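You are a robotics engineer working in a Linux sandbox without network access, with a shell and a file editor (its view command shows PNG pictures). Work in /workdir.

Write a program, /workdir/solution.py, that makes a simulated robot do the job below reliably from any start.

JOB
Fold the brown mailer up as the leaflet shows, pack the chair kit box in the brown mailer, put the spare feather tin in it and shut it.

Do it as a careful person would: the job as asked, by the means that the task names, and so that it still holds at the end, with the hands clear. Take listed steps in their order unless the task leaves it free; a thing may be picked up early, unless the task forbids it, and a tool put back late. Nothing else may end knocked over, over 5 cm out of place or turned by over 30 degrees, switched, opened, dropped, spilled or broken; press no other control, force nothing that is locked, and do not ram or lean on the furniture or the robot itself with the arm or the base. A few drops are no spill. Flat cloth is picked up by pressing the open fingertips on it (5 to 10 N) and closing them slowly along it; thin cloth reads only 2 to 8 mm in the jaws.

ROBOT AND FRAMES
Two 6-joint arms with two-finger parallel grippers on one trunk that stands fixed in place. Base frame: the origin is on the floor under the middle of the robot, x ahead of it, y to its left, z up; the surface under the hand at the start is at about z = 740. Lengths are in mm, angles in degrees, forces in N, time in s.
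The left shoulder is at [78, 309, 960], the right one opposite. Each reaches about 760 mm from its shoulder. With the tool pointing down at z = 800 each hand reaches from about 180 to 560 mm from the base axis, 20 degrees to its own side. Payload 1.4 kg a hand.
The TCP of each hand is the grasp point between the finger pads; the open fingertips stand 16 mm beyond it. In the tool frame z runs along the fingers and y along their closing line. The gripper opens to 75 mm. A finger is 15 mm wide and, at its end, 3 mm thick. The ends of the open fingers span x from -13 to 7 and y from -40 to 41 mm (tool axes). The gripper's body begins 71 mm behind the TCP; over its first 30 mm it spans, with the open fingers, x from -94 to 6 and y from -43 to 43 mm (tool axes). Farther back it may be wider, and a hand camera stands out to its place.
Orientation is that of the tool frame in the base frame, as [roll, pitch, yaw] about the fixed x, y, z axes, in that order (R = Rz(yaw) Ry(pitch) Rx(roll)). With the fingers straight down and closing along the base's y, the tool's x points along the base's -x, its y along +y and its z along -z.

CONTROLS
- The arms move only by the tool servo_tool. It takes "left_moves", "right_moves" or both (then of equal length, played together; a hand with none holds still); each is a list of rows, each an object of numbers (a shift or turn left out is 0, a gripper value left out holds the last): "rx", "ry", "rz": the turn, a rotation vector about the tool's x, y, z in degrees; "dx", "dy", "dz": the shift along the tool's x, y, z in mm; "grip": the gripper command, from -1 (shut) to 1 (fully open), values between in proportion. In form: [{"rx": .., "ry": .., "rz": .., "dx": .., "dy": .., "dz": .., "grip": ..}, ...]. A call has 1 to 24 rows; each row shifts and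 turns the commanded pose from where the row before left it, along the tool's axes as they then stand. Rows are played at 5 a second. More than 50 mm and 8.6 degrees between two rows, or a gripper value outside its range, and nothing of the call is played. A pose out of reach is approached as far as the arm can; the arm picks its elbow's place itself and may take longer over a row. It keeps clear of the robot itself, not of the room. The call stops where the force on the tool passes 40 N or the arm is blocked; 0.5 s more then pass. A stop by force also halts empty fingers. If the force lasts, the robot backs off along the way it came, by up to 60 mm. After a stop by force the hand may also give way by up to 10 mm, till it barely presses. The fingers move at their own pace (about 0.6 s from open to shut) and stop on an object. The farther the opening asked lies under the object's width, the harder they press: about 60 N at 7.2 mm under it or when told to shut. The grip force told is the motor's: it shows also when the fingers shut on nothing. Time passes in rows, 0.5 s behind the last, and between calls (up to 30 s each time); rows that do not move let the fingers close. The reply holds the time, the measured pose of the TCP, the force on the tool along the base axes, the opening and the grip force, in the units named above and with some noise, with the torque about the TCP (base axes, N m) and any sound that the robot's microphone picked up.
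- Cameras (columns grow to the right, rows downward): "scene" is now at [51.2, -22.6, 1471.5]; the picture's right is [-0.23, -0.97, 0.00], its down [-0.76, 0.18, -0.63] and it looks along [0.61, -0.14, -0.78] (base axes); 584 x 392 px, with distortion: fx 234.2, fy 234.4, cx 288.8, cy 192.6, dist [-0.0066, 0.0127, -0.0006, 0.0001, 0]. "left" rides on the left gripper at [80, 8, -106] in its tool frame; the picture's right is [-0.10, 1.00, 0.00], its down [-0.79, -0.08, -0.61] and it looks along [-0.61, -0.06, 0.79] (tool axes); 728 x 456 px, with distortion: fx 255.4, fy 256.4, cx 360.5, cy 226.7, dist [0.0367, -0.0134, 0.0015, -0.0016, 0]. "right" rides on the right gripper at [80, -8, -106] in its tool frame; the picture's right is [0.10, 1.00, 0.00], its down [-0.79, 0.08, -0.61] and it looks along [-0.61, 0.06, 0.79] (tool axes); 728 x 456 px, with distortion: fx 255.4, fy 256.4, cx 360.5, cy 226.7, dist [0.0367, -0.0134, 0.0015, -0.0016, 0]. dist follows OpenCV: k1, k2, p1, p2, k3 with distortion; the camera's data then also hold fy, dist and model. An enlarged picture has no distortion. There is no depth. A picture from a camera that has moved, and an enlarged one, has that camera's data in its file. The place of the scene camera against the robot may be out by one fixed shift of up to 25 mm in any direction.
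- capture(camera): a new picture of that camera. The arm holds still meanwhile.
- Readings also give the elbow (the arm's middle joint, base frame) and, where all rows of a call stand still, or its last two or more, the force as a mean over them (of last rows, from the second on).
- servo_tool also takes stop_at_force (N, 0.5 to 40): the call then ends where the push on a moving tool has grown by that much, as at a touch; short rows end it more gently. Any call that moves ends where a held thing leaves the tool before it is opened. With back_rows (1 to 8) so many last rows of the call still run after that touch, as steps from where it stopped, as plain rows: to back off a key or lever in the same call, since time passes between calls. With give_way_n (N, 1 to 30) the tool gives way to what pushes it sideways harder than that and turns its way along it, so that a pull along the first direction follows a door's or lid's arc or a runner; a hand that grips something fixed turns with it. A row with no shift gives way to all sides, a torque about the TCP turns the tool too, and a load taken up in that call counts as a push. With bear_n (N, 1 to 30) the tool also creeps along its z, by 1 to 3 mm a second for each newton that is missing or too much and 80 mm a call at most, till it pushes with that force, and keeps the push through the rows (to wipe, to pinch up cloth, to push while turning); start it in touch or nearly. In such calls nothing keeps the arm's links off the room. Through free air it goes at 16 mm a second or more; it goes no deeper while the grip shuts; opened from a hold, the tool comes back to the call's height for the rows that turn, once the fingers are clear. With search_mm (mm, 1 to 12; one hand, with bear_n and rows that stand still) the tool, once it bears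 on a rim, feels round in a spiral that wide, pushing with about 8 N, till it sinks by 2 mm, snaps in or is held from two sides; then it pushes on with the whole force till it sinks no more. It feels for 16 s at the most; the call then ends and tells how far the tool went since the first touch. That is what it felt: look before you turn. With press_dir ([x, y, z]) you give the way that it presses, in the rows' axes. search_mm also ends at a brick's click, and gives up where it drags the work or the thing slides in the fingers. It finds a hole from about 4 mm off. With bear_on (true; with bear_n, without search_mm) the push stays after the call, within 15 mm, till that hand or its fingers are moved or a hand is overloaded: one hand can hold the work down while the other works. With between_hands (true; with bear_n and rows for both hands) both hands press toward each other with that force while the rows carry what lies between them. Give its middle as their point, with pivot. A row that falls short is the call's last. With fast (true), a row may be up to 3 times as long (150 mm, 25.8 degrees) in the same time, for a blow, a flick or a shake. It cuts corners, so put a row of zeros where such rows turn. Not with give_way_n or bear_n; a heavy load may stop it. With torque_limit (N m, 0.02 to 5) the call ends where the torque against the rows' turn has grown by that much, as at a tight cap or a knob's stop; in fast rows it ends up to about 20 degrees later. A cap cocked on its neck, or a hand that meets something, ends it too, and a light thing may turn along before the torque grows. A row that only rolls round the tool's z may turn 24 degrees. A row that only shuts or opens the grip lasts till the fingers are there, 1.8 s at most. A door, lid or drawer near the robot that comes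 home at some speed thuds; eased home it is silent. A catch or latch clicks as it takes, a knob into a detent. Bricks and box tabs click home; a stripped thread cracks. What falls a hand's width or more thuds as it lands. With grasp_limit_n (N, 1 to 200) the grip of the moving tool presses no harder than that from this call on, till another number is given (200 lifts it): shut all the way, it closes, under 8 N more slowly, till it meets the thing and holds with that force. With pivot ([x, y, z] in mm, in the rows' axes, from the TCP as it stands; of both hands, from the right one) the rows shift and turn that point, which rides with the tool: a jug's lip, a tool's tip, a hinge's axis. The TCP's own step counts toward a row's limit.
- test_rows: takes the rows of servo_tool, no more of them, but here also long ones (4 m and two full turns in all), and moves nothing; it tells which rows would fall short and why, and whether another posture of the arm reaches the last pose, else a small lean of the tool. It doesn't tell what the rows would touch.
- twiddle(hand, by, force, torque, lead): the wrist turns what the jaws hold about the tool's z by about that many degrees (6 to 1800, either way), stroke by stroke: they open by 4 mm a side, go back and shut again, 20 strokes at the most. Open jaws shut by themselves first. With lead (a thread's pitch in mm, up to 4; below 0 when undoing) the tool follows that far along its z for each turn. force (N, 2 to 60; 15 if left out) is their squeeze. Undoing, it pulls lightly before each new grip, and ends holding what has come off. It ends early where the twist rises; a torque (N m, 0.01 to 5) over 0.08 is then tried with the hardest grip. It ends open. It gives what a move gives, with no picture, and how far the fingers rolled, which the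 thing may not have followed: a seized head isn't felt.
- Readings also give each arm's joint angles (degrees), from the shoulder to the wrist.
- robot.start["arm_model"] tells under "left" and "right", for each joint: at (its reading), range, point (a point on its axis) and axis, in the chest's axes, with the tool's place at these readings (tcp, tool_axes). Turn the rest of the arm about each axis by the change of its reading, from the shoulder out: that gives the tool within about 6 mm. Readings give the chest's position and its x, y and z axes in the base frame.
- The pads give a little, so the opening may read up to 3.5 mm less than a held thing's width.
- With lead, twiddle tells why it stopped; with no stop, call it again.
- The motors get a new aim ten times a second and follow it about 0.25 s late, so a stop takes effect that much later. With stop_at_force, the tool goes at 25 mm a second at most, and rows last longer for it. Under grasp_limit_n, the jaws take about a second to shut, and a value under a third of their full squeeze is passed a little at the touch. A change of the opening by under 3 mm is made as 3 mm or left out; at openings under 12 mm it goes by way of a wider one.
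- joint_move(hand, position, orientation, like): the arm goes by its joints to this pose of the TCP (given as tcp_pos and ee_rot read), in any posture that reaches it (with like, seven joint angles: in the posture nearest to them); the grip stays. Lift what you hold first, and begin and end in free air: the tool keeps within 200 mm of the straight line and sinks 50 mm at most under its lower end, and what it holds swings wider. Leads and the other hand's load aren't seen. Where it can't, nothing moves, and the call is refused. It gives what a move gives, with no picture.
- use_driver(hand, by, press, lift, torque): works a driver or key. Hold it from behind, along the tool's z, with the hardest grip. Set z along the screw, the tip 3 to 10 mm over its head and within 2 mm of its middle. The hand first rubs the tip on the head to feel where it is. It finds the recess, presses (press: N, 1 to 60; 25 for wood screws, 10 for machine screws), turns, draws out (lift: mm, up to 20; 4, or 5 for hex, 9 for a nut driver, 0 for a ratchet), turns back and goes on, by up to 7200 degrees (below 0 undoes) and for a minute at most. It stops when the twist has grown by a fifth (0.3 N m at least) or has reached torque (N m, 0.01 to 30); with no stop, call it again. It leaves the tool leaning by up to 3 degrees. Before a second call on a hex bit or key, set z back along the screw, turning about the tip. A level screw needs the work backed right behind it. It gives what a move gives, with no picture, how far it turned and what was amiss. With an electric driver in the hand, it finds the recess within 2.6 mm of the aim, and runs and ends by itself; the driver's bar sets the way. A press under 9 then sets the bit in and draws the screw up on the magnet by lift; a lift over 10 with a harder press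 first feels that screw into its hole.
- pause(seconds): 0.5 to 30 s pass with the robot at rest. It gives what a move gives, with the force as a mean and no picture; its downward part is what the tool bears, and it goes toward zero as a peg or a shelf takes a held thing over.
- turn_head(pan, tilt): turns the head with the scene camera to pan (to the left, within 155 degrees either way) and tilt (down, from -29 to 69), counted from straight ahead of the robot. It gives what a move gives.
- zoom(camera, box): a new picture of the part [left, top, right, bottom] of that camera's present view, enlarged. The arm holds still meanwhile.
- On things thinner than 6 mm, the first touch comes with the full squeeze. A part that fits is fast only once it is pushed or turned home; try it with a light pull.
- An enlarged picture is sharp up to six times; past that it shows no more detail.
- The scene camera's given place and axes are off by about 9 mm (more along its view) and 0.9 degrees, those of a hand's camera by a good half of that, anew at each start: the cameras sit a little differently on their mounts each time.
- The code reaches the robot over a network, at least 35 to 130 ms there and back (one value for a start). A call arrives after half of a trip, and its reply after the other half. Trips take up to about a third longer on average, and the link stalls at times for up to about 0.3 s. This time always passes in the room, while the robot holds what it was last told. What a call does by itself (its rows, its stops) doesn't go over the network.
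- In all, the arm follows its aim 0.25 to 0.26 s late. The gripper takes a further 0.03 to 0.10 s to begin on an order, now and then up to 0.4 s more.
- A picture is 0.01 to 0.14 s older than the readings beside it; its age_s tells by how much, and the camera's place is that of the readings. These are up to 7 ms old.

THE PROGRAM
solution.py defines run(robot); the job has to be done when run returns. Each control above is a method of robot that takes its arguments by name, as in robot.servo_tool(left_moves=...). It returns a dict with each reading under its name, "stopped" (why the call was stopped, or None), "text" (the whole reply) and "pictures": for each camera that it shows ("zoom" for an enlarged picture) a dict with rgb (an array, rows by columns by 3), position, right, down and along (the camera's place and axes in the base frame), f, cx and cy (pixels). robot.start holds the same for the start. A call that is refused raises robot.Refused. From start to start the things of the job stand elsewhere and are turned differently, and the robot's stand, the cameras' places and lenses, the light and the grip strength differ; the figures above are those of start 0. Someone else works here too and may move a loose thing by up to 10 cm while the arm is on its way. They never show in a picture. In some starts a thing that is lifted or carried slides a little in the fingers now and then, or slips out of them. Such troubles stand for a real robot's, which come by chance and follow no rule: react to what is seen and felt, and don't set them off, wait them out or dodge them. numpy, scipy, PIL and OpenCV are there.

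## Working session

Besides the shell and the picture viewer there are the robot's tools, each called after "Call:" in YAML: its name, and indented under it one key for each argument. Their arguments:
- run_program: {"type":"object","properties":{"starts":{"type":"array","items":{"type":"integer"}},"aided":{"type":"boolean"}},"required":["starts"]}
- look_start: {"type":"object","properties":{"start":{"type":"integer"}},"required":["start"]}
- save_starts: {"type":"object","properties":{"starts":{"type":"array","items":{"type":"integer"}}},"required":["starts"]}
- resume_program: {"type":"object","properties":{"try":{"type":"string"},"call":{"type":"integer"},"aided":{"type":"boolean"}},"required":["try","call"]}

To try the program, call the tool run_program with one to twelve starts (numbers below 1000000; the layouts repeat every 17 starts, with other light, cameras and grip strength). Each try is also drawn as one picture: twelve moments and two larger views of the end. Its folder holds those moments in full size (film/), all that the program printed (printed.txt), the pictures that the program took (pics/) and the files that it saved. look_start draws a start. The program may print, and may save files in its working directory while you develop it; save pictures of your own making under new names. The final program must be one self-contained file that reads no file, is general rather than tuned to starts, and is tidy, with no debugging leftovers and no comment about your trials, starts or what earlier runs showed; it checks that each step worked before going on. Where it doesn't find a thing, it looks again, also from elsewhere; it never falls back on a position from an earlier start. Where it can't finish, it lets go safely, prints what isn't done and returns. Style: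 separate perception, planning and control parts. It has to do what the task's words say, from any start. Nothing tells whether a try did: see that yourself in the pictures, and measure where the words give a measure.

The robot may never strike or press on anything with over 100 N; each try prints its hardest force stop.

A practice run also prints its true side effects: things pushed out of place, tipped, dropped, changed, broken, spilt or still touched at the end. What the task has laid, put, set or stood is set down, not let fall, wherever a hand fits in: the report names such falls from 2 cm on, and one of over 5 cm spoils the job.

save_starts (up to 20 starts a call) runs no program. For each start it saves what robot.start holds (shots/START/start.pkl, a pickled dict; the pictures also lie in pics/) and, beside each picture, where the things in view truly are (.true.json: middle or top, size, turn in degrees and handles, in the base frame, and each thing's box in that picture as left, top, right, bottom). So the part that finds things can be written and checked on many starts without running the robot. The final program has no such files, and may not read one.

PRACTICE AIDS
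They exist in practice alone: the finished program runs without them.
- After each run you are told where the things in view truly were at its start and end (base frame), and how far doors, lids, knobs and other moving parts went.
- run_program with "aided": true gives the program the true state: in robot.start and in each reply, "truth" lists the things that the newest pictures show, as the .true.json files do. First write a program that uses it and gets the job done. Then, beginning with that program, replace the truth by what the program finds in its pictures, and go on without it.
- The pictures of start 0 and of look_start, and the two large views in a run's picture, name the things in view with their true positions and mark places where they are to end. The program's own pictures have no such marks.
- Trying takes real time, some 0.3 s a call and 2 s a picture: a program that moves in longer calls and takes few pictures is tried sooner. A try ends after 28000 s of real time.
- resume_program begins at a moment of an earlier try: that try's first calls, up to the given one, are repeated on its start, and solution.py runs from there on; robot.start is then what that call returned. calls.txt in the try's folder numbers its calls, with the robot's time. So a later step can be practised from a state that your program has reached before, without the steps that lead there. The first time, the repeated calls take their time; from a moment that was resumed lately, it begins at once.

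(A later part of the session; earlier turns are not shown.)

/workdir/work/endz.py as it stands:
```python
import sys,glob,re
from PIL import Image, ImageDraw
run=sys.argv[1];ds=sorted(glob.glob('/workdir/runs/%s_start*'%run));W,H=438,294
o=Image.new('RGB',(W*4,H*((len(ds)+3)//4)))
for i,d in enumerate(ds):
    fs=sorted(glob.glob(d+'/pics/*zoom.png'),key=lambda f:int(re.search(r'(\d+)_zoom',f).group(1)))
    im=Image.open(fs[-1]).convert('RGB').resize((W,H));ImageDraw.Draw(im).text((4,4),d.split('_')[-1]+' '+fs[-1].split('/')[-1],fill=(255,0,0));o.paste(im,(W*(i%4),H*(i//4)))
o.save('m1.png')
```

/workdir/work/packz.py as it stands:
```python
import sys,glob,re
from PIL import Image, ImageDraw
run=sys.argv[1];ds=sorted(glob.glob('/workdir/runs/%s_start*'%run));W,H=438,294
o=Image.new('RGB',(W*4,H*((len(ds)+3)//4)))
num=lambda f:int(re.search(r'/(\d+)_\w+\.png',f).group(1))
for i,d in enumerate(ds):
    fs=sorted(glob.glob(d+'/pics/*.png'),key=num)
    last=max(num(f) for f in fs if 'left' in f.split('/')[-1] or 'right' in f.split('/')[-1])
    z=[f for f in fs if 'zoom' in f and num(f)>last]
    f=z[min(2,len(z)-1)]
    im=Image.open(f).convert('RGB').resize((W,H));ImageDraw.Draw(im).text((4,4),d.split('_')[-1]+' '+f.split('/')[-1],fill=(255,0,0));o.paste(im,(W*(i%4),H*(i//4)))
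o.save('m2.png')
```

Call:
run_program:
  starts: [246,247,248,249,250,251,252,253,254,255,256,257]

```text
start 246: the program ran to its end; ended at 928 s after 385 calls; force stops 0; side effects: none; picture: runs/153_start246/film.png
truly, at the start (base frame, mm): brown mailer middle [416.0, -217.0, 741.0], turned -58.0 degrees; chair kit box middle [488.0, 302.0, 751.0], turned 97.0 degrees; brown mailer inside top [419.0, -215.0, 743.0], turned -58.0 degrees; spare feather tin middle [362.0, 133.0, 749.0], turned -175.0 degrees; brown mailer left front ear middle [281.0, -157.0, 741.0], turned to -0.0 degrees (shut 90.0, open 0.0); brown mailer left inner wall middle [305.0, -42.0, 741.0], turned to -0.0 degrees (shut 90.0, open 0.0); brown mailer left outer wall middle [343.0, -102.0, 741.0], turned to -0.0 degrees (shut 90.0, open 0.0); brown mailer left wall top middle [324.0, -71.0, 741.0], turned to -0.0 degrees (shut 90.0, open 0.0); brown mailer front wall middle [345.0, -261.0, 741.0], turned to 0.0 degrees (shut 90.0, open 0.0); brown mailer left back ear middle [420.0, -69.0, 741.0], turned to 0.0 degrees (shut 90.0, open 0.0); brown mailer left lid wing middle [495.0, -30.0, 741.0], turned to 0.0 degrees (shut 90.0, open 0.0); brown mailer back wall middle [487.0, -172.0, 741.0], turned to -0.0 degrees (shut 90.0, open 0.0); brown mailer right front ear middle [412.0, -364.0, 741.0], turned to -0.0 degrees (shut 90.0, open 0.0); brown mailer right outer wall middle [489.0, -332.0, 741.0], turned to -0.0 degrees (shut 90.0, open 0.0); brown mailer lid middle [557.0, -128.0, 741.0], turned to -0.0 degrees (shut 90.0, open 0.0); brown mailer right back ear middle [551.0, -276.0, 741.0], turned to 0.0 degrees (shut 90.0, open 0.0)
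truly, at the end (base frame, mm): brown mailer middle [366.0, -70.0, 741.0], turned -74.0 degrees; spare feather tin middle [347.0, -16.0, 752.0], turned 171.0 degrees; brown mailer right wall top middle [393.0, -167.0, 806.0], turned to 90.5 degrees (shut 90.0, open 0.0); brown mailer right outer wall middle [394.0, -170.0, 774.0], turned to 89.6 degrees (shut 90.0, open 0.0)
truly, parts that move: brown mailer left front ear turns from 90 (shut) to 0 (open) degrees: -0 at the start, -0 to 154.4 on the way, 89.4 at the end; brown mailer left inner wall turns from 90 (shut) to 0 (open) degrees: -0 at the start, -0 to 109.7 on the way, 88.5 at the end; brown mailer left outer wall turns from 90 (shut) to 0 (open) degrees: -0 at the start, -0.1 to 90.4 on the way, 89.6 at the end; brown mailer left wall top turns from 90 (shut) to 0 (open) degrees: -0 at the start, -0.1 to 99.3 on the way, 90.8 at the end; brown mailer front wall turns from 90 (shut) to 0 (open) degrees: 0 at the start, 0 to 130.7 on the way, 89.2 at the end; brown mailer left back ear turns from 90 (shut) to 0 (open) degrees: 0 at the start, -63.4 to 152.6 on the way, 89.5 at the end; brown mailer left lid wing turns from 90 (shut) to 0 (open) degrees: 0 at the start, 0 to 172 on the way, 100 at the end; brown mailer back wall turns from 90 (shut) to 0 (open) degrees: -0 at the start, -0.1 to 158.5 on the way, 91.2 at the end
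Trouble in the step "fold the right front ear in": the tin is not where it was
The mailer is folded, packed and shut.

start 247: the program ran to its end; ended at 886 s after 373 calls; force stops 0; side effects: none; picture: runs/153_start247/film.png
truly, at the start (base frame, mm): brown mailer middle [445.0, -173.0, 741.0], turned -97.0 degrees; chair kit box middle [432.0, 157.0, 751.0], turned 117.0 degrees; brown mailer inside top [449.0, -173.0, 743.0], turned -97.0 degrees; spare feather tin middle [301.0, 21.0, 749.0], turned 55.0 degrees; brown mailer right front ear middle [348.0, -284.0, 741.0], turned to -0.0 degrees (shut 90.0, open 0.0); brown mailer front wall middle [362.0, -162.0, 741.0], turned to 0.0 degrees (shut 90.0, open 0.0); brown mailer right outer wall middle [428.0, -308.0, 741.0], turned to -0.0 degrees (shut 90.0, open 0.0); brown mailer right wall top middle [423.0, -343.0, 741.0], turned to -0.0 degrees (shut 90.0, open 0.0); brown mailer right inner wall middle [419.0, -378.0, 741.0], turned to -0.0 degrees (shut 90.0, open 0.0); brown mailer right back ear middle [511.0, -305.0, 741.0], turned to 0.0 degrees (shut 90.0, open 0.0); brown mailer left front ear middle [379.0, -41.0, 741.0], turned to -0.0 degrees (shut 90.0, open 0.0); brown mailer back wall middle [529.0, -184.0, 741.0], turned to -0.0 degrees (shut 90.0, open 0.0); brown mailer left outer wall middle [463.0, -38.0, 741.0], turned to -0.0 degrees (shut 90.0, open 0.0); brown mailer left wall top middle [467.0, -2.0, 741.0], turned to -0.0 degrees (shut 90.0, open 0.0); brown mailer right lid wing middle [595.0, -309.0, 741.0], turned to 0.0 degrees (shut 90.0, open 0.0); brown mailer left back ear middle [543.0, -62.0, 741.0], turned to 0.0 degrees (shut 90.0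, open 0.0)
truly, at the end (base frame, mm): brown mailer middle [357.0, -70.0, 741.0], turned -73.0 degrees; brown mailer inside top [361.0, -69.0, 743.0], turned -73.0 degrees; spare feather tin middle [340.0, -17.0, 752.0], turned 40.0 degrees; brown mailer right wall top middle [387.0, -166.0, 807.0], turned to 90.2 degrees (shut 90.0, open 0.0)
truly, parts that move: brown mailer right front ear turns from 90 (shut) to 0 (open) degrees: -0 at the start, -0.1 to 149.2 on the way, 89.4 at the end; brown mailer front wall turns from 90 (shut) to 0 (open) degrees: 0 at the start, 0 to 132.5 on the way, 89.2 at the end; brown mailer right outer wall turns from 90 (shut) to 0 (open) degrees: -0 at the start, -0.3 to 90.4 on the way, 89.6 at the end; brown mailer right wall top turns from 90 (shut) to 0 (open) degrees: -0 at the start, -0 to 98.7 on the way, 90.2 at the end; brown mailer right inner wall turns from 90 (shut) to 0 (open) degrees: -0 at the start, -0 to 110.7 on the way, 89.1 at the end; brown mailer right back ear turns from 90 (shut) to 0 (open) degrees: 0 at the start, -69.4 to 151.1 on the way, 89.4 at the end; brown mailer left front ear turns from 90 (shut) to 0 (open) degrees: -0 at the start, -0 to 149.4 on the way, 89.4 at the end; brown mailer back wall turns from 90 (shut) to 0 (open) degrees: -0 at the start, -0.1 to 160.1 on the way, 91.2 at the end
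The mailer is folded, packed and shut.

start 248: the program ran to its end; ended at 908 s after 389 calls; force stops 1, the hardest at 40 N; side effects: none; picture: runs/153_start248/film.png
truly, at the start (base frame, mm): brown mailer middle [395.0, -289.0, 741.0], turned -76.0 degrees; chair kit box middle [488.0, 100.0, 751.0], turned 144.0 degrees; brown mailer inside top [399.0, -288.0, 743.0], turned -76.0 degrees; spare feather tin middle [385.0, 109.0, 749.0], turned 115.0 degrees; brown mailer front wall middle [314.0, -310.0, 741.0], turned to 0.0 degrees (shut 90.0, open 0.0); brown mailer back wall middle [476.0, -269.0, 741.0], turned to -0.0 degrees (shut 90.0, open 0.0); brown mailer left outer wall middle [361.0, -158.0, 741.0], turned to -0.0 degrees (shut 90.0, open 0.0); brown mailer left front ear middle [285.0, -191.0, 741.0], turned to -0.0 degrees (shut 90.0, open 0.0); brown mailer right outer wall middle [429.0, -421.0, 741.0], turned to -0.0 degrees (shut 90.0, open 0.0); brown mailer right front ear middle [345.0, -429.0, 741.0], turned to -0.0 degrees (shut 90.0, open 0.0); brown mailer left back ear middle [444.0, -150.0, 741.0], turned to 0.0 degrees (shut 90.0, open 0.0); brown mailer right back ear middle [505.0, -388.0, 741.0], turned to 0.0 degrees (shut 90.0, open 0.0); brown mailer left wall top middle [352.0, -123.0, 741.0], turned to -0.0 degrees (shut 90.0, open 0.0); brown mailer right wall top middle [438.0, -456.0, 741.0], turned to -0.0 degrees (shut 90.0, open 0.0); brown mailer lid middle [556.0, -248.0, 741.0], turned to -0.0 degrees (shut 90.0, open 0.0); brown mailer left inner wall middle [344.0, -89.0, 741.0], turned to -0.0 degrees (shut 90.0, open 0.0)
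truly, at the end (base frame, mm): brown mailer middle [371.0, -71.0, 741.0], turned -75.0 degrees; spare feather tin middle [356.0, -18.0, 752.0], turned 98.0 degrees; brown mailer right wall top middle [397.0, -168.0, 807.0], turned to 90.2 degrees (shut 90.0, open 0.0); brown mailer right outer wall middle [398.0, -171.0, 774.0], turned to 89.6 degrees (shut 90.0, open 0.0)
truly, parts that move: brown mailer front wall turns from 90 (shut) to 0 (open) degrees: 0 at the start, 0 to 132.6 on the way, 89.2 at the end; brown mailer back wall turns from 90 (shut) to 0 (open) degrees: -0 at the start, -0.1 to 158.4 on the way, 91.2 at the end; brown mailer left outer wall turns from 90 (shut) to 0 (open) degrees: -0 at the start, -0.1 to 90.4 on the way, 89.6 at the end; brown mailer left front ear turns from 90 (shut) to 0 (open) degrees: -0 at the start, -0 to 153.1 on the way, 89.4 at the end; brown mailer right outer wall turns from 90 (shut) to 0 (open) degrees: -0 at the start, -0 to 90.4 on the way, 89.6 at the end; brown mailer right front ear turns from 90 (shut) to 0 (open) degrees: -0 at the start, -0.1 to 151 on the way, 89.4 at the end; brown mailer left back ear turns from 90 (shut) to 0 (open) degrees: 0 at the start, -63 to 156.4 on the way, 89.5 at the end; brown mailer right back ear turns from 90 (shut) to 0 (open) degrees: 0 at the start, -63 to 148.9 on the way, 89.4 at the end
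Trouble in the step "fold the front wall up": the right hand was stopped: stopped in row 4 (right hand): the force on the tool passed its limit at 40 N (the readings are from after the stop); the commanded pose is now the measured one
The mailer is folded, packed and shut.

start 249: the program ran to its end; ended at 1022 s after 449 calls; force stops 0; side effects: none; picture: runs/153_start249/film.png
truly, at the start (base frame, mm): brown mailer middle [262.0, -311.0, 741.0], turned -87.0 degrees; chair kit box middle [356.0, 214.0, 751.0], turned 178.0 degrees; brown mailer inside top [266.0, -310.0, 743.0], turned -87.0 degrees; spare feather tin middle [349.0, -27.0, 749.0], turned 124.0 degrees; brown mailer back wall middle [346.0, -307.0, 741.0], turned to -0.0 degrees (shut 90.0, open 0.0); brown mailer left inner wall middle [252.0, -104.0, 741.0], turned to -0.0 degrees (shut 90.0, open 0.0); brown mailer left wall top middle [254.0, -139.0, 741.0], turned to -0.0 degrees (shut 90.0, open 0.0); brown mailer lid middle [428.0, -303.0, 741.0], turned to -0.0 degrees (shut 90.0, open 0.0); brown mailer right back ear middle [350.0, -429.0, 741.0], turned to 0.0 degrees (shut 90.0, open 0.0); brown mailer front wall middle [178.0, -315.0, 741.0], turned to 0.0 degrees (shut 90.0, open 0.0); brown mailer left back ear middle [339.0, -184.0, 741.0], turned to 0.0 degrees (shut 90.0, open 0.0); brown mailer right outer wall middle [269.0, -446.0, 741.0], turned to -0.0 degrees (shut 90.0, open 0.0); brown mailer left outer wall middle [256.0, -175.0, 741.0], turned to -0.0 degrees (shut 90.0, open 0.0); brown mailer right lid wing middle [434.0, -418.0, 741.0], turned to 0.0 degrees (shut 90.0, open 0.0); brown mailer right wall top middle [270.0, -482.0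, 741.0], turned to -0.0 degrees (shut 90.0, open 0.0); brown mailer left lid wing middle [423.0, -187.0, 741.0], turned to 0.0 degrees (shut 90.0, open 0.0)
truly, at the end (base frame, mm): brown mailer middle [352.0, -69.0, 741.0], turned -73.0 degrees; spare feather tin middle [334.0, -17.0, 752.0], turned 141.0 degrees; brown mailer right wall top middle [381.0, -165.0, 806.0], turned to 90.9 degrees (shut 90.0, open 0.0)
truly, parts that move: brown mailer back wall turns from 90 (shut) to 0 (open) degrees: -0 at the start, -0.3 to 160.2 on the way, 91.2 at the end; brown mailer left inner wall turns from 90 (shut) to 0 (open) degrees: -0 at the start, -0 to 110.1 on the way, 88.5 at the end; brown mailer left wall top turns from 90 (shut) to 0 (open) degrees: -0 at the start, -0 to 99.3 on the way, 90.9 at the end; brown mailer lid turns from 90 (shut) to 0 (open) degrees: -0 at the start, -44 to 91.5 on the way, 91.5 at the end; brown mailer right back ear turns from 90 (shut) to 0 (open) degrees: 0 at the start, -70 to 147.6 on the way, 89.4 at the end; brown mailer front wall turns from 90 (shut) to 0 (open) degrees: 0 at the start, 0 to 131.1 on the way, 89.2 at the end; brown mailer left back ear turns from 90 (shut) to 0 (open) degrees: 0 at the start, -70 to 147.7 on the way, 89.5 at the end; brown mailer right outer wall turns from 90 (shut) to 0 (open) degrees: -0 at the start, -0.4 to 90.4 on the way, 89.6 at the end
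Trouble in the step "pack the tin": the tin is not where it was
The mailer is folded, packed and shut.

start 250: the program ran to its end; ended at 913 s after 376 calls; force stops 0; side effects: none; picture: runs/153_start250/film.png
truly, at the start (base frame, mm): brown mailer middle [329.0, -244.0, 741.0], turned -91.0 degrees; chair kit box middle [233.0, 151.0, 751.0], turned 85.0 degrees; brown mailer inside top [333.0, -244.0, 743.0], turned -91.0 degrees; spare feather tin middle [364.0, 66.0, 749.0], turned -46.0 degrees; brown mailer back wall middle [413.0, -246.0, 741.0], turned to -0.0 degrees (shut 90.0, open 0.0); brown mailer front wall middle [245.0, -243.0, 741.0], turned to 0.0 degrees (shut 90.0, open 0.0); brown mailer right outer wall middle [327.0, -380.0, 741.0], turned to -0.0 degrees (shut 90.0, open 0.0); brown mailer left outer wall middle [331.0, -108.0, 741.0], turned to -0.0 degrees (shut 90.0, open 0.0); brown mailer right back ear middle [410.0, -368.0, 741.0], turned to 0.0 degrees (shut 90.0, open 0.0); brown mailer left back ear middle [414.0, -123.0, 741.0], turned to 0.0 degrees (shut 90.0, open 0.0); brown mailer right front ear middle [245.0, -366.0, 741.0], turned to -0.0 degrees (shut 90.0, open 0.0); brown mailer left front ear middle [249.0, -120.0, 741.0], turned to -0.0 degrees (shut 90.0, open 0.0); brown mailer lid middle [496.0, -247.0, 741.0], turned to -0.0 degrees (shut 90.0, open 0.0); brown mailer right wall top middle [326.0, -416.0, 741.0], turned to -0.0 degrees (shut 90.0, open 0.0); brown mailer left wall top middle [332.0, -72.0, 741.0], turned to -0.0 degrees (shut 90.0, open 0.0); brown mailer right lid wing middle [493.0, -363.0, 741.0], turned to 0.0 degrees (shut 90.0, open 0.0)
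truly, at the end (base frame, mm): brown mailer middle [360.0, -74.0, 741.0], turned -72.0 degrees; spare feather tin middle [342.0, -27.0, 752.0], turned -58.0 degrees; brown mailer right wall top middle [390.0, -170.0, 806.0], turned to 90.5 degrees (shut 90.0, open 0.0); brown mailer right outer wall middle [391.0, -173.0, 774.0], turned to 89.6 degrees (shut 90.0, open 0.0); brown mailer right inner wall middle [389.0, -166.0, 775.0], turned to 88.8 degrees (shut 90.0, open 0.0)
truly, parts that move: brown mailer back wall turns from 90 (shut) to 0 (open) degrees: -0 at the start, -0.1 to 159.6 on the way, 91.2 at the end; brown mailer front wall turns from 90 (shut) to 0 (open) degrees: 0 at the start, 0 to 130.6 on the way, 89.2 at the end; brown mailer right outer wall turns from 90 (shut) to 0 (open) degrees: -0 at the start, -0 to 90.4 on the way, 89.6 at the end; brown mailer left outer wall turns from 90 (shut) to 0 (open) degrees: -0 at the start, -0.1 to 90.4 on the way, 89.6 at the end; brown mailer right back ear turns from 90 (shut) to 0 (open) degrees: 0 at the start, -67.1 to 149.3 on the way, 89.4 at the end; brown mailer left back ear turns from 90 (shut) to 0 (open) degrees: 0 at the start, -67.1 to 150.4 on the way, 89.5 at the end; brown mailer right front ear turns from 90 (shut) to 0 (open) degrees: -0 at the start, -0.1 to 149.9 on the way, 89.4 at the end; brown mailer left front ear turns from 90 (shut) to 0 (open) degrees: -0 at the start, -0 to 155.6 on the way, 89.5 at the end
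The mailer is folded, packed and shut.

start 251: the program ran to its end; ended at 904 s after 387 calls; force stops 0; side effects: none; picture: runs/153_start251/film.png
truly, at the start (base frame, mm): brown mailer middle [357.0, -107.0, 741.0], turned -42.0 degrees; chair kit box middle [374.0, 287.0, 751.0], turned 113.0 degrees; brown mailer inside top [360.0, -104.0, 743.0], turned -42.0 degrees; spare feather tin middle [321.0, 175.0, 749.0], turned -100.0 degrees; brown mailer front wall middle [301.0, -169.0, 741.0], turned to 0.0 degrees (shut 90.0, open 0.0); brown mailer left lid wing middle [383.0, 94.0, 741.0], turned to 0.0 degrees (shut 90.0, open 0.0); brown mailer left front ear middle [211.0, -86.0, 741.0], turned to -0.0 degrees (shut 90.0, open 0.0); brown mailer left outer wall middle [256.0, -16.0, 741.0], turned to -0.0 degrees (shut 90.0, open 0.0); brown mailer back wall middle [414.0, -44.0, 741.0], turned to -0.0 degrees (shut 90.0, open 0.0); brown mailer left wall top middle [230.0, 8.0, 741.0], turned to -0.0 degrees (shut 90.0, open 0.0); brown mailer left back ear middle [322.0, 37.0, 741.0], turned to 0.0 degrees (shut 90.0, open 0.0); brown mailer right front ear middle [393.0, -250.0, 741.0], turned to -0.0 degrees (shut 90.0, open 0.0); brown mailer right outer wall middle [458.0, -198.0, 741.0], turned to -0.0 degrees (shut 90.0, open 0.0); brown mailer left inner wall middle [204.0, 32.0, 741.0], turned to -0.0 degrees (shut 90.0, open 0.0); brown mailer right back ear middle [504.0, -127.0, 741.0], turned to 0.0 degrees (shut 90.0, open 0.0); brown mailer lid middle [469.0, 17.0, 741.0], turned to -0.0 degrees (shut 90.0, open 0.0)
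truly, at the end (base frame, mm): brown mailer middle [357.0, -60.0, 741.0], turned -71.0 degrees; spare feather tin middle [337.0, -7.0, 752.0], turned -55.0 degrees; brown mailer right wall top middle [389.0, -155.0, 807.0], turned to 89.9 degrees (shut 90.0, open 0.0)
truly, parts that move: brown mailer front wall turns from 90 (shut) to 0 (open) degrees: 0 at the start, 0 to 131.1 on the way, 89.2 at the end; brown mailer left lid wing turns from 90 (shut) to 0 (open) degrees: 0 at the start, 0 to 172 on the way, 99.9 at the end; brown mailer left front ear turns from 90 (shut) to 0 (open) degrees: -0 at the start, -0 to 150.3 on the way, 89.4 at the end; brown mailer left outer wall turns from 90 (shut) to 0 (open) degrees: -0 at the start, -0.1 to 90.4 on the way, 89.6 at the end; brown mailer back wall turns from 90 (shut) to 0 (open) degrees: -0 at the start, -0.1 to 160.1 on the way, 91.2 at the end; brown mailer left wall top turns from 90 (shut) to 0 (open) degrees: -0 at the start, -0.1 to 99.5 on the way, 93.3 at the end; brown mailer left back ear turns from 90 (shut) to 0 (open) degrees: 0 at the start, -69.2 to 148.6 on the way, 89.5 at the end; brown mailer right front ear turns from 90 (shut) to 0 (open) degrees: -0 at the start, -0.1 to 150.3 on the way, 89.4 at the end
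The mailer is folded, packed and shut.

start 252: the program ran to its end; ended at 935 s after 400 calls; force stops 1, the hardest at 40 N; side effects: none; picture: runs/153_start252/film.png
truly, at the start (base frame, mm): brown mailer middle [326.0, -97.0, 741.0], turned -95.0 degrees; chair kit box middle [296.0, 391.0, 751.0], turned -1.0 degrees; brown mailer inside top [330.0, -97.0, 743.0], turned -95.0 degrees; spare feather tin middle [230.0, 296.0, 749.0], turned -84.0 degrees; brown mailer left front ear middle [253.0, 32.0, 741.0], turned to -0.0 degrees (shut 90.0, open 0.0); brown mailer front wall middle [242.0, -90.0, 741.0], turned to 0.0 degrees (shut 90.0, open 0.0); brown mailer left outer wall middle [336.0, 39.0, 741.0], turned to -0.0 degrees (shut 90.0, open 0.0); brown mailer left wall top middle [339.0, 75.0, 741.0], turned to -0.0 degrees (shut 90.0, open 0.0); brown mailer left inner wall middle [342.0, 110.0, 741.0], turned to -0.0 degrees (shut 90.0, open 0.0); brown mailer left back ear middle [418.0, 19.0, 741.0], turned to 0.0 degrees (shut 90.0, open 0.0); brown mailer back wall middle [410.0, -103.0, 741.0], turned to -0.0 degrees (shut 90.0, open 0.0); brown mailer right front ear middle [234.0, -212.0, 741.0], turned to -0.0 degrees (shut 90.0, open 0.0); mailer leaflet middle [561.0, 343.0, 873.0], turned -90.0 degrees; brown mailer right outer wall middle [315.0, -232.0, 741.0], turned to -0.0 degrees (shut 90.0, open 0.0); brown mailer left lid wing middle [500.0, 6.0, 741.0], turned to 0.0 degrees (shut 90.0, open 0.0); brown mailer lid middle [492.0, -110.0, 741.0], turned to -0.0 degrees (shut 90.0, open 0.0)
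truly, at the end (base frame, mm): brown mailer middle [357.0, -72.0, 741.0], turned -74.0 degrees; spare feather tin middle [341.0, -18.0, 752.0], turned -98.0 degrees; mailer leaflet middle [561.0, 343.0, 873.0], turned -90.0 degrees; brown mailer right wall top middle [385.0, -168.0, 807.0], turned to 89.9 degrees (shut 90.0, open 0.0); brown mailer right outer wall middle [386.0, -172.0, 774.0], turned to 89.6 degrees (shut 90.0, open 0.0)
truly, parts that move: brown mailer left front ear turns from 90 (shut) to 0 (open) degrees: -0 at the start, -0 to 144.3 on the way, 89.4 at the end; brown mailer front wall turns from 90 (shut) to 0 (open) degrees: 0 at the start, 0 to 131 on the way, 89.2 at the end; brown mailer left outer wall turns from 90 (shut) to 0 (open) degrees: -0 at the start, -0.1 to 90.4 on the way, 89.6 at the end; brown mailer left wall top turns from 90 (shut) to 0 (open) degrees: -0 at the start, -0 to 99.4 on the way, 93.1 at the end; brown mailer left inner wall turns from 90 (shut) to 0 (open) degrees: -0 at the start, -0 to 110.3 on the way, 86.2 at the end; brown mailer left back ear turns from 90 (shut) to 0 (open) degrees: 0 at the start, -68.2 to 146.8 on the way, 89.5 at the end; brown mailer back wall turns from 90 (shut) to 0 (open) degrees: -0 at the start, -0.1 to 159.9 on the way, 91.2 at the end; brown mailer right front ear turns from 90 (shut) to 0 (open) degrees: -0 at the start, -0 to 150.4 on the way, 89.4 at the end
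Trouble in the step "fold the front wall up": the right hand was stopped: stopped in row 4 (right hand): the force on the tool passed its limit at 40 N (the readings are from after the stop); the commanded pose is now the measured one
Trouble in the step "pack the tin": the tin is not where it was
Trouble in the step "pack the tin": the tin is not where it was
The mailer is folded, packed and shut.

start 253: the program ran to its end; ended at 931 s after 408 calls; force stops 0; side effects: none; picture: runs/153_start253/film.png
truly, at the start (base frame, mm): brown mailer middle [264.0, -251.0, 741.0], turned -67.0 degrees; chair kit box middle [335.0, 213.0, 751.0], turned 108.0 degrees; brown mailer inside top [268.0, -250.0, 743.0], turned -67.0 degrees; spare feather tin middle [201.0, 95.0, 749.0], turned -12.0 degrees; brown mailer back wall middle [341.0, -218.0, 741.0], turned to -0.0 degrees (shut 90.0, open 0.0); brown mailer front wall middle [187.0, -284.0, 741.0], turned to 0.0 degrees (shut 90.0, open 0.0); brown mailer right back ear middle [389.0, -331.0, 741.0], turned to 0.0 degrees (shut 90.0, open 0.0); brown mailer right outer wall middle [318.0, -376.0, 741.0], turned to -0.0 degrees (shut 90.0, open 0.0); brown mailer left inner wall middle [182.0, -61.0, 741.0], turned to -0.0 degrees (shut 90.0, open 0.0); brown mailer lid middle [417.0, -185.0, 741.0], turned to -0.0 degrees (shut 90.0, open 0.0); brown mailer left back ear middle [291.0, -106.0, 741.0], turned to 0.0 degrees (shut 90.0, open 0.0); brown mailer right front ear middle [237.0, -396.0, 741.0], turned to -0.0 degrees (shut 90.0, open 0.0); brown mailer left lid wing middle [370.0, -79.0, 741.0], turned to 0.0 degrees (shut 90.0, open 0.0); brown mailer left wall top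 middle [196.0, -93.0, 741.0], turned to -0.0 degrees (shut 90.0, open 0.0); brown mailer right wall top middle [333.0, -409.0, 741.0], turned to -0.0 degrees (shut 90.0, open 0.0); brown mailer left outer wall middle [210.0, -126.0, 741.0], turned to -0.0 degrees (shut 90.0, open 0.0)
truly, at the end (base frame, mm): brown mailer middle [361.0, -75.0, 741.0], turned -76.0 degrees; spare feather tin middle [342.0, -23.0, 752.0], turned -57.0 degrees; brown mailer right wall top middle [386.0, -172.0, 807.0], turned to 88.6 degrees (shut 90.0, open 0.0)
truly, parts that move: brown mailer back wall turns from 90 (shut) to 0 (open) degrees: -0 at the start, -0.1 to 160.8 on the way, 91.2 at the end; brown mailer front wall turns from 90 (shut) to 0 (open) degrees: 0 at the start, 0 to 132.1 on the way, 89.2 at the end; brown mailer right back ear turns from 90 (shut) to 0 (open) degrees: 0 at the start, -72.2 to 148.9 on the way, 89.4 at the end; brown mailer right outer wall turns from 90 (shut) to 0 (open) degrees: -0 at the start, -0 to 90.4 on the way, 89.6 at the end; brown mailer left inner wall turns from 90 (shut) to 0 (open) degrees: -0 at the start, -0 to 110.5 on the way, 88.2 at the end; brown mailer lid turns from 90 (shut) to 0 (open) degrees: -0 at the start, -45.1 to 91.5 on the way, 91.5 at the end; brown mailer left back ear turns from 90 (shut) to 0 (open) degrees: 0 at the start, -72.2 to 146.9 on the way, 89.5 at the end; brown mailer right front ear turns from 90 (shut) to 0 (open) degrees: -0 at the start, -0 to 149.5 on the way, 89.4 at the end
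The mailer is folded, packed and shut.

start 254: the program ran to its end; ended at 889 s after 380 calls; force stops 0; side effects: none; picture: runs/153_start254/film.png
truly, at the start (base frame, mm): brown mailer middle [348.0, -336.0, 741.0], turned -46.0 degrees; chair kit box middle [364.0, 134.0, 751.0], turned -43.0 degrees; brown mailer inside top [351.0, -334.0, 743.0], turned -46.0 degrees; spare feather tin middle [375.0, 30.0, 749.0], turned -55.0 degrees; brown mailer front wall middle [287.0, -394.0, 741.0], turned to 0.0 degrees (shut 90.0, open 0.0); brown mailer left front ear middle [203.0, -304.0, 741.0], turned to -0.0 degrees (shut 90.0, open 0.0); brown mailer left outer wall middle [254.0, -238.0, 741.0], turned to -0.0 degrees (shut 90.0, open 0.0); brown mailer back wall middle [409.0, -278.0, 741.0], turned to -0.0 degrees (shut 90.0, open 0.0); brown mailer left wall top middle [229.0, -212.0, 741.0], turned to -0.0 degrees (shut 90.0, open 0.0); brown mailer left back ear middle [323.0, -191.0, 741.0], turned to 0.0 degrees (shut 90.0, open 0.0); brown mailer left inner wall middle [205.0, -187.0, 741.0], turned to -0.0 degrees (shut 90.0, open 0.0); brown mailer right front ear middle [372.0, -482.0, 741.0], turned to -0.0 degrees (shut 90.0, open 0.0); brown mailer right outer wall middle [441.0, -435.0, 741.0], turned to -0.0 degrees (shut 90.0, open 0.0); brown mailer right back ear middle [492.0, -368.0, 741.0], turned to 0.0 degrees (shut 90.0, open 0.0); brown mailer lid middle [468.0, -222.0, 741.0], turned to -0.0 degrees (shut 90.0, open 0.0); brown mailer left lid wing middle [388.0, -138.0, 741.0], turned to 0.0 degrees (shut 90.0, open 0.0)
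truly, at the end (base frame, mm): brown mailer middle [356.0, -72.0, 741.0], turned -72.0 degrees; spare feather tin middle [338.0, -19.0, 752.0], turned -10.0 degrees; brown mailer right wall top middle [387.0, -167.0, 807.0], turned to 89.8 degrees (shut 90.0, open 0.0); brown mailer right outer wall middle [388.0, -171.0, 774.0], turned to 89.6 degrees (shut 90.0, open 0.0); brown mailer right inner wall middle [386.0, -164.0, 775.0], turned to 89.6 degrees (shut 90.0, open 0.0); brown mailer right lid wing middle [385.0, -155.0, 781.0], turned to 100.0 degrees (shut 90.0, open 0.0)
truly, parts that move: brown mailer front wall turns from 90 (shut) to 0 (open) degrees: 0 at the start, 0 to 136.1 on the way, 89.2 at the end; brown mailer left front ear turns from 90 (shut) to 0 (open) degrees: -0 at the start, -2.1 to 141.8 on the way, 89.4 at the end; brown mailer left outer wall turns from 90 (shut) to 0 (open) degrees: -0 at the start, -0.1 to 90.4 on the way, 89.6 at the end; brown mailer back wall turns from 90 (shut) to 0 (open) degrees: -0 at the start, -0.1 to 160 on the way, 91.2 at the end; brown mailer left wall top turns from 90 (shut) to 0 (open) degrees: -0 at the start, -0.1 to 99.6 on the way, 91.3 at the end; brown mailer left back ear turns from 90 (shut) to 0 (open) degrees: 0 at the start, -68.5 to 140.7 on the way, 89.5 at the end; brown mailer left inner wall turns from 90 (shut) to 0 (open) degrees: -0 at the start, -0 to 110.1 on the way, 88.1 at the end; brown mailer right front ear turns from 90 (shut) to 0 (open) degrees: -0 at the start, -2.1 to 150 on the way, 89.4 at the end
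Trouble in the step "pack the tin": the tin is not where it was
The mailer is folded, packed and shut.

start 255: the program ran to its end; ended at 848 s after 352 calls; force stops 0; side effects: none; picture: runs/153_start255/film.png
truly, at the start (base frame, mm): brown mailer middle [408.0, -193.0, 741.0], turned -100.0 degrees; chair kit box middle [512.0, 184.0, 751.0], turned -18.0 degrees; brown mailer inside top [412.0, -193.0, 743.0], turned -100.0 degrees; spare feather tin middle [347.0, 88.0, 749.0], turned -21.0 degrees; brown mailer front wall middle [326.0, -178.0, 741.0], turned to 0.0 degrees (shut 90.0, open 0.0); brown mailer right front ear middle [306.0, -299.0, 741.0], turned to -0.0 degrees (shut 90.0, open 0.0); brown mailer right outer wall middle [384.0, -327.0, 741.0], turned to -0.0 degrees (shut 90.0, open 0.0); brown mailer right wall top middle [378.0, -362.0, 741.0], turned to -0.0 degrees (shut 90.0, open 0.0); brown mailer left front ear middle [349.0, -58.0, 741.0], turned to -0.0 degrees (shut 90.0, open 0.0); brown mailer back wall middle [491.0, -208.0, 741.0], turned to -0.0 degrees (shut 90.0, open 0.0); brown mailer right back ear middle [468.0, -328.0, 741.0], turned to 0.0 degrees (shut 90.0, open 0.0); brown mailer right inner wall middle [372.0, -396.0, 741.0], turned to -0.0 degrees (shut 90.0, open 0.0); brown mailer left outer wall middle [433.0, -59.0, 741.0], turned to -0.0 degrees (shut 90.0, open 0.0); brown mailer left wall top middle [439.0, -24.0, 741.0], turned to -0.0 degrees (shut 90.0, open 0.0); brown mailer left back ear middle [511.0, -87.0, 741.0], turned to 0.0 degrees (shut 90.0, open 0.0); brown mailer lid middle [572.0, -222.0, 741.0], turned to -0.0 degrees (shut 90.0, open 0.0)
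truly, at the end (base frame, mm): brown mailer middle [356.0, -76.0, 741.0], turned -75.0 degrees; spare feather tin middle [338.0, -24.0, 752.0], turned -38.0 degrees; brown mailer right wall top middle [381.0, -173.0, 807.0], turned to 89.8 degrees (shut 90.0, open 0.0); brown mailer right outer wall middle [382.0, -176.0, 774.0], turned to 89.6 degrees (shut 90.0, open 0.0)
truly, parts that move: brown mailer front wall turns from 90 (shut) to 0 (open) degrees: 0 at the start, 0 to 131.5 on the way, 89.2 at the end; brown mailer right front ear turns from 90 (shut) to 0 (open) degrees: -0 at the start, -0.1 to 149.9 on the way, 89.4 at the end; brown mailer right outer wall turns from 90 (shut) to 0 (open) degrees: -0 at the start, -0 to 90.4 on the way, 89.6 at the end; brown mailer right wall top turns from 90 (shut) to 0 (open) degrees: -0 at the start, -0.1 to 98.1 on the way, 89.8 at the end; brown mailer left front ear turns from 90 (shut) to 0 (open) degrees: -0 at the start, -0 to 154.6 on the way, 89.5 at the end; brown mailer back wall turns from 90 (shut) to 0 (open) degrees: -0 at the start, -0.1 to 160 on the way, 91.2 at the end; brown mailer right back ear turns from 90 (shut) to 0 (open) degrees: 0 at the start, -68.2 to 149.5 on the way, 89.4 at the end; brown mailer right inner wall turns from 90 (shut) to 0 (open) degrees: -0 at the start, -0.1 to 110.5 on the way, 89.5 at the end
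The mailer is folded, packed and shut.

start 256: the program ran to its end; ended at 902 s after 371 calls; force stops 1, the hardest at 40 N; side effects: none; picture: runs/153_start256/film.png
truly, at the start (base frame, mm): brown mailer middle [457.0, -191.0, 741.0], turned -156.0 degrees; chair kit box middle [481.0, 236.0, 751.0], turned 123.0 degrees; brown mailer inside top [458.0, -195.0, 743.0], turned -156.0 degrees; spare feather tin middle [430.0, 114.0, 749.0], turned -138.0 degrees; brown mailer right front ear middle [311.0, -166.0, 741.0], turned to -0.0 degrees (shut 90.0, open 0.0); brown mailer front wall middle [422.0, -115.0, 741.0], turned to 0.0 degrees (shut 90.0, open 0.0); brown mailer right outer wall middle [332.0, -247.0, 741.0], turned to -0.0 degrees (shut 90.0, open 0.0); brown mailer right wall top middle [300.0, -261.0, 741.0], turned to -0.0 degrees (shut 90.0, open 0.0); brown mailer right inner wall middle [268.0, -276.0, 741.0], turned to -0.0 degrees (shut 90.0, open 0.0); brown mailer right back ear middle [378.0, -317.0, 741.0], turned to 0.0 degrees (shut 90.0, open 0.0); brown mailer back wall middle [491.0, -268.0, 741.0], turned to -0.0 degrees (shut 90.0, open 0.0); brown mailer left front ear middle [535.0, -66.0, 741.0], turned to -0.0 degrees (shut 90.0, open 0.0); brown mailer left outer wall middle [581.0, -135.0, 741.0], turned to -0.0 degrees (shut 90.0, open 0.0); brown mailer right lid wing middle [419.0, -390.0, 741.0], turned to 0.0 degrees (shut 90.0, open 0.0); brown mailer lid middle [525.0, -343.0, 741.0], turned to -0.0 degrees (shut 90.0, open 0.0); brown mailer left back ear middle [602.0, -216.0, 741.0], turned to 0.0 degrees (shut 90.0, open 0.0)
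truly, at the end (base frame, mm): brown mailer middle [361.0, -72.0, 741.0], turned -75.0 degrees; spare feather tin middle [346.0, -20.0, 752.0], turned -154.0 degrees; brown mailer right wall top middle [388.0, -168.0, 807.0], turned to 90.1 degrees (shut 90.0, open 0.0)
truly, parts that move: brown mailer right front ear turns from 90 (shut) to 0 (open) degrees: -0 at the start, -3.3 to 150 on the way, 89.4 at the end; brown mailer front wall turns from 90 (shut) to 0 (open) degrees: 0 at the start, 0 to 136.4 on the way, 89.2 at the end; brown mailer right outer wall turns from 90 (shut) to 0 (open) degrees: -0 at the start, -0 to 90.4 on the way, 89.6 at the end; brown mailer right wall top turns from 90 (shut) to 0 (open) degrees: -0 at the start, -0.1 to 98 on the way, 90.1 at the end; brown mailer right inner wall turns from 90 (shut) to 0 (open) degrees: -0 at the start, -0.1 to 108.9 on the way, 89.2 at the end; brown mailer right back ear turns from 90 (shut) to 0 (open) degrees: 0 at the start, -61 to 146.4 on the way, 89.4 at the end; brown mailer back wall turns from 90 (shut) to 0 (open) degrees: -0 at the start, -0.1 to 157.7 on the way, 91.2 at the end; brown mailer left front ear turns from 90 (shut) to 0 (open) degrees: -0 at the start, -3.3 to 150.9 on the way, 89.4 at the end
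Trouble in the step "fold the front wall up": the right hand was stopped: stopped in row 11 (right hand): the force on the tool passed its limit at 40 N (the readings are from after the stop); the commanded pose is now the measured one
The mailer is folded, packed and shut.

start 257: the program ran to its end; ended at 927 s after 385 calls; force stops 0; side effects: none; picture: runs/153_start257/film.png
truly, at the start (base frame, mm): brown mailer middle [306.0, -139.0, 741.0], turned -99.0 degrees; chair kit box middle [374.0, 238.0, 751.0], turned 49.0 degrees; brown mailer inside top [310.0, -139.0, 743.0], turned -99.0 degrees; spare feather tin middle [234.0, 107.0, 749.0], turned 80.0 degrees; brown mailer front wall middle [223.0, -126.0, 741.0], turned to -0.0 degrees (shut 90.0, open 0.0); brown mailer back wall middle [389.0, -152.0, 741.0], turned to -0.0 degrees (shut 90.0, open 0.0); brown mailer left inner wall middle [338.0, 65.0, 741.0], turned to 0.0 degrees (shut 90.0, open 0.0); brown mailer left front ear middle [243.0, -5.0, 741.0], turned to -0.0 degrees (shut 90.0, open 0.0); brown mailer left wall top middle [332.0, 31.0, 741.0], turned to 0.0 degrees (shut 90.0, open 0.0); brown mailer left outer wall middle [327.0, -4.0, 741.0], turned to 0.0 degrees (shut 90.0, open 0.0); brown mailer right outer wall middle [285.0, -273.0, 741.0], turned to -0.0 degrees (shut 90.0, open 0.0); brown mailer right front ear middle [206.0, -247.0, 742.0], turned to 0.0 degrees (shut 90.0, open 0.0); brown mailer right back ear middle [369.0, -273.0, 742.0], turned to 0.0 degrees (shut 90.0, open 0.0); brown mailer left back ear middle [406.0, -30.0, 741.0], turned to 0.0 degrees (shut 90.0, open 0.0); brown mailer right wall top middle [280.0, -309.0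, 741.0], turned to 0.0 degrees (shut 90.0, open 0.0); brown mailer lid middle [471.0, -164.0, 741.0], turned to -0.0 degrees (shut 90.0, open 0.0)
truly, at the end (base frame, mm): brown mailer middle [352.0, -68.0, 741.0], turned -73.0 degrees; spare feather tin middle [334.0, -18.0, 752.0], turned 133.0 degrees; brown mailer right wall top middle [381.0, -164.0, 806.0], turned to 91.8 degrees (shut 90.0, open 0.0); brown mailer right outer wall middle [382.0, -167.0, 774.0], turned to 89.6 degrees (shut 90.0, open 0.0)
truly, parts that move: brown mailer front wall turns from 90 (shut) to 0 (open) degrees: -0 at the start, -0 to 131.4 on the way, 89.2 at the end; brown mailer back wall turns from 90 (shut) to 0 (open) degrees: -0 at the start, -0.1 to 159.3 on the way, 91.2 at the end; brown mailer left inner wall turns from 90 (shut) to 0 (open) degrees: 0 at the start, -0.1 to 106.9 on the way, 86.4 at the end; brown mailer left front ear turns from 90 (shut) to 0 (open) degrees: -0 at the start, -0.1 to 154 on the way, 89.4 at the end; brown mailer left wall top turns from 90 (shut) to 0 (open) degrees: 0 at the start, -0.1 to 99.2 on the way, 93 at the end; brown mailer left outer wall turns from 90 (shut) to 0 (open) degrees: 0 at the start, -0.1 to 90.4 on the way, 89.6 at the end; brown mailer right outer wall turns from 90 (shut) to 0 (open) degrees: -0 at the start, -0 to 90.4 on the way, 89.6 at the end; brown mailer right front ear turns from 90 (shut) to 0 (open) degrees: 0 at the start, 0 to 149.5 on the way, 89.4 at the end
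Trouble in the step "fold the left back ear in": the tin is not where it was
Trouble in the step "pack the tin": the tin is not where it was
The mailer is folded, packed and shut.
```

```bash
cd /workdir/work; python endz.py 144; cp m1.png end144.png; python endz.py 153; python packz.py 153; cmp ../solution.py final_v153.py && echo same
```

```text
same
```

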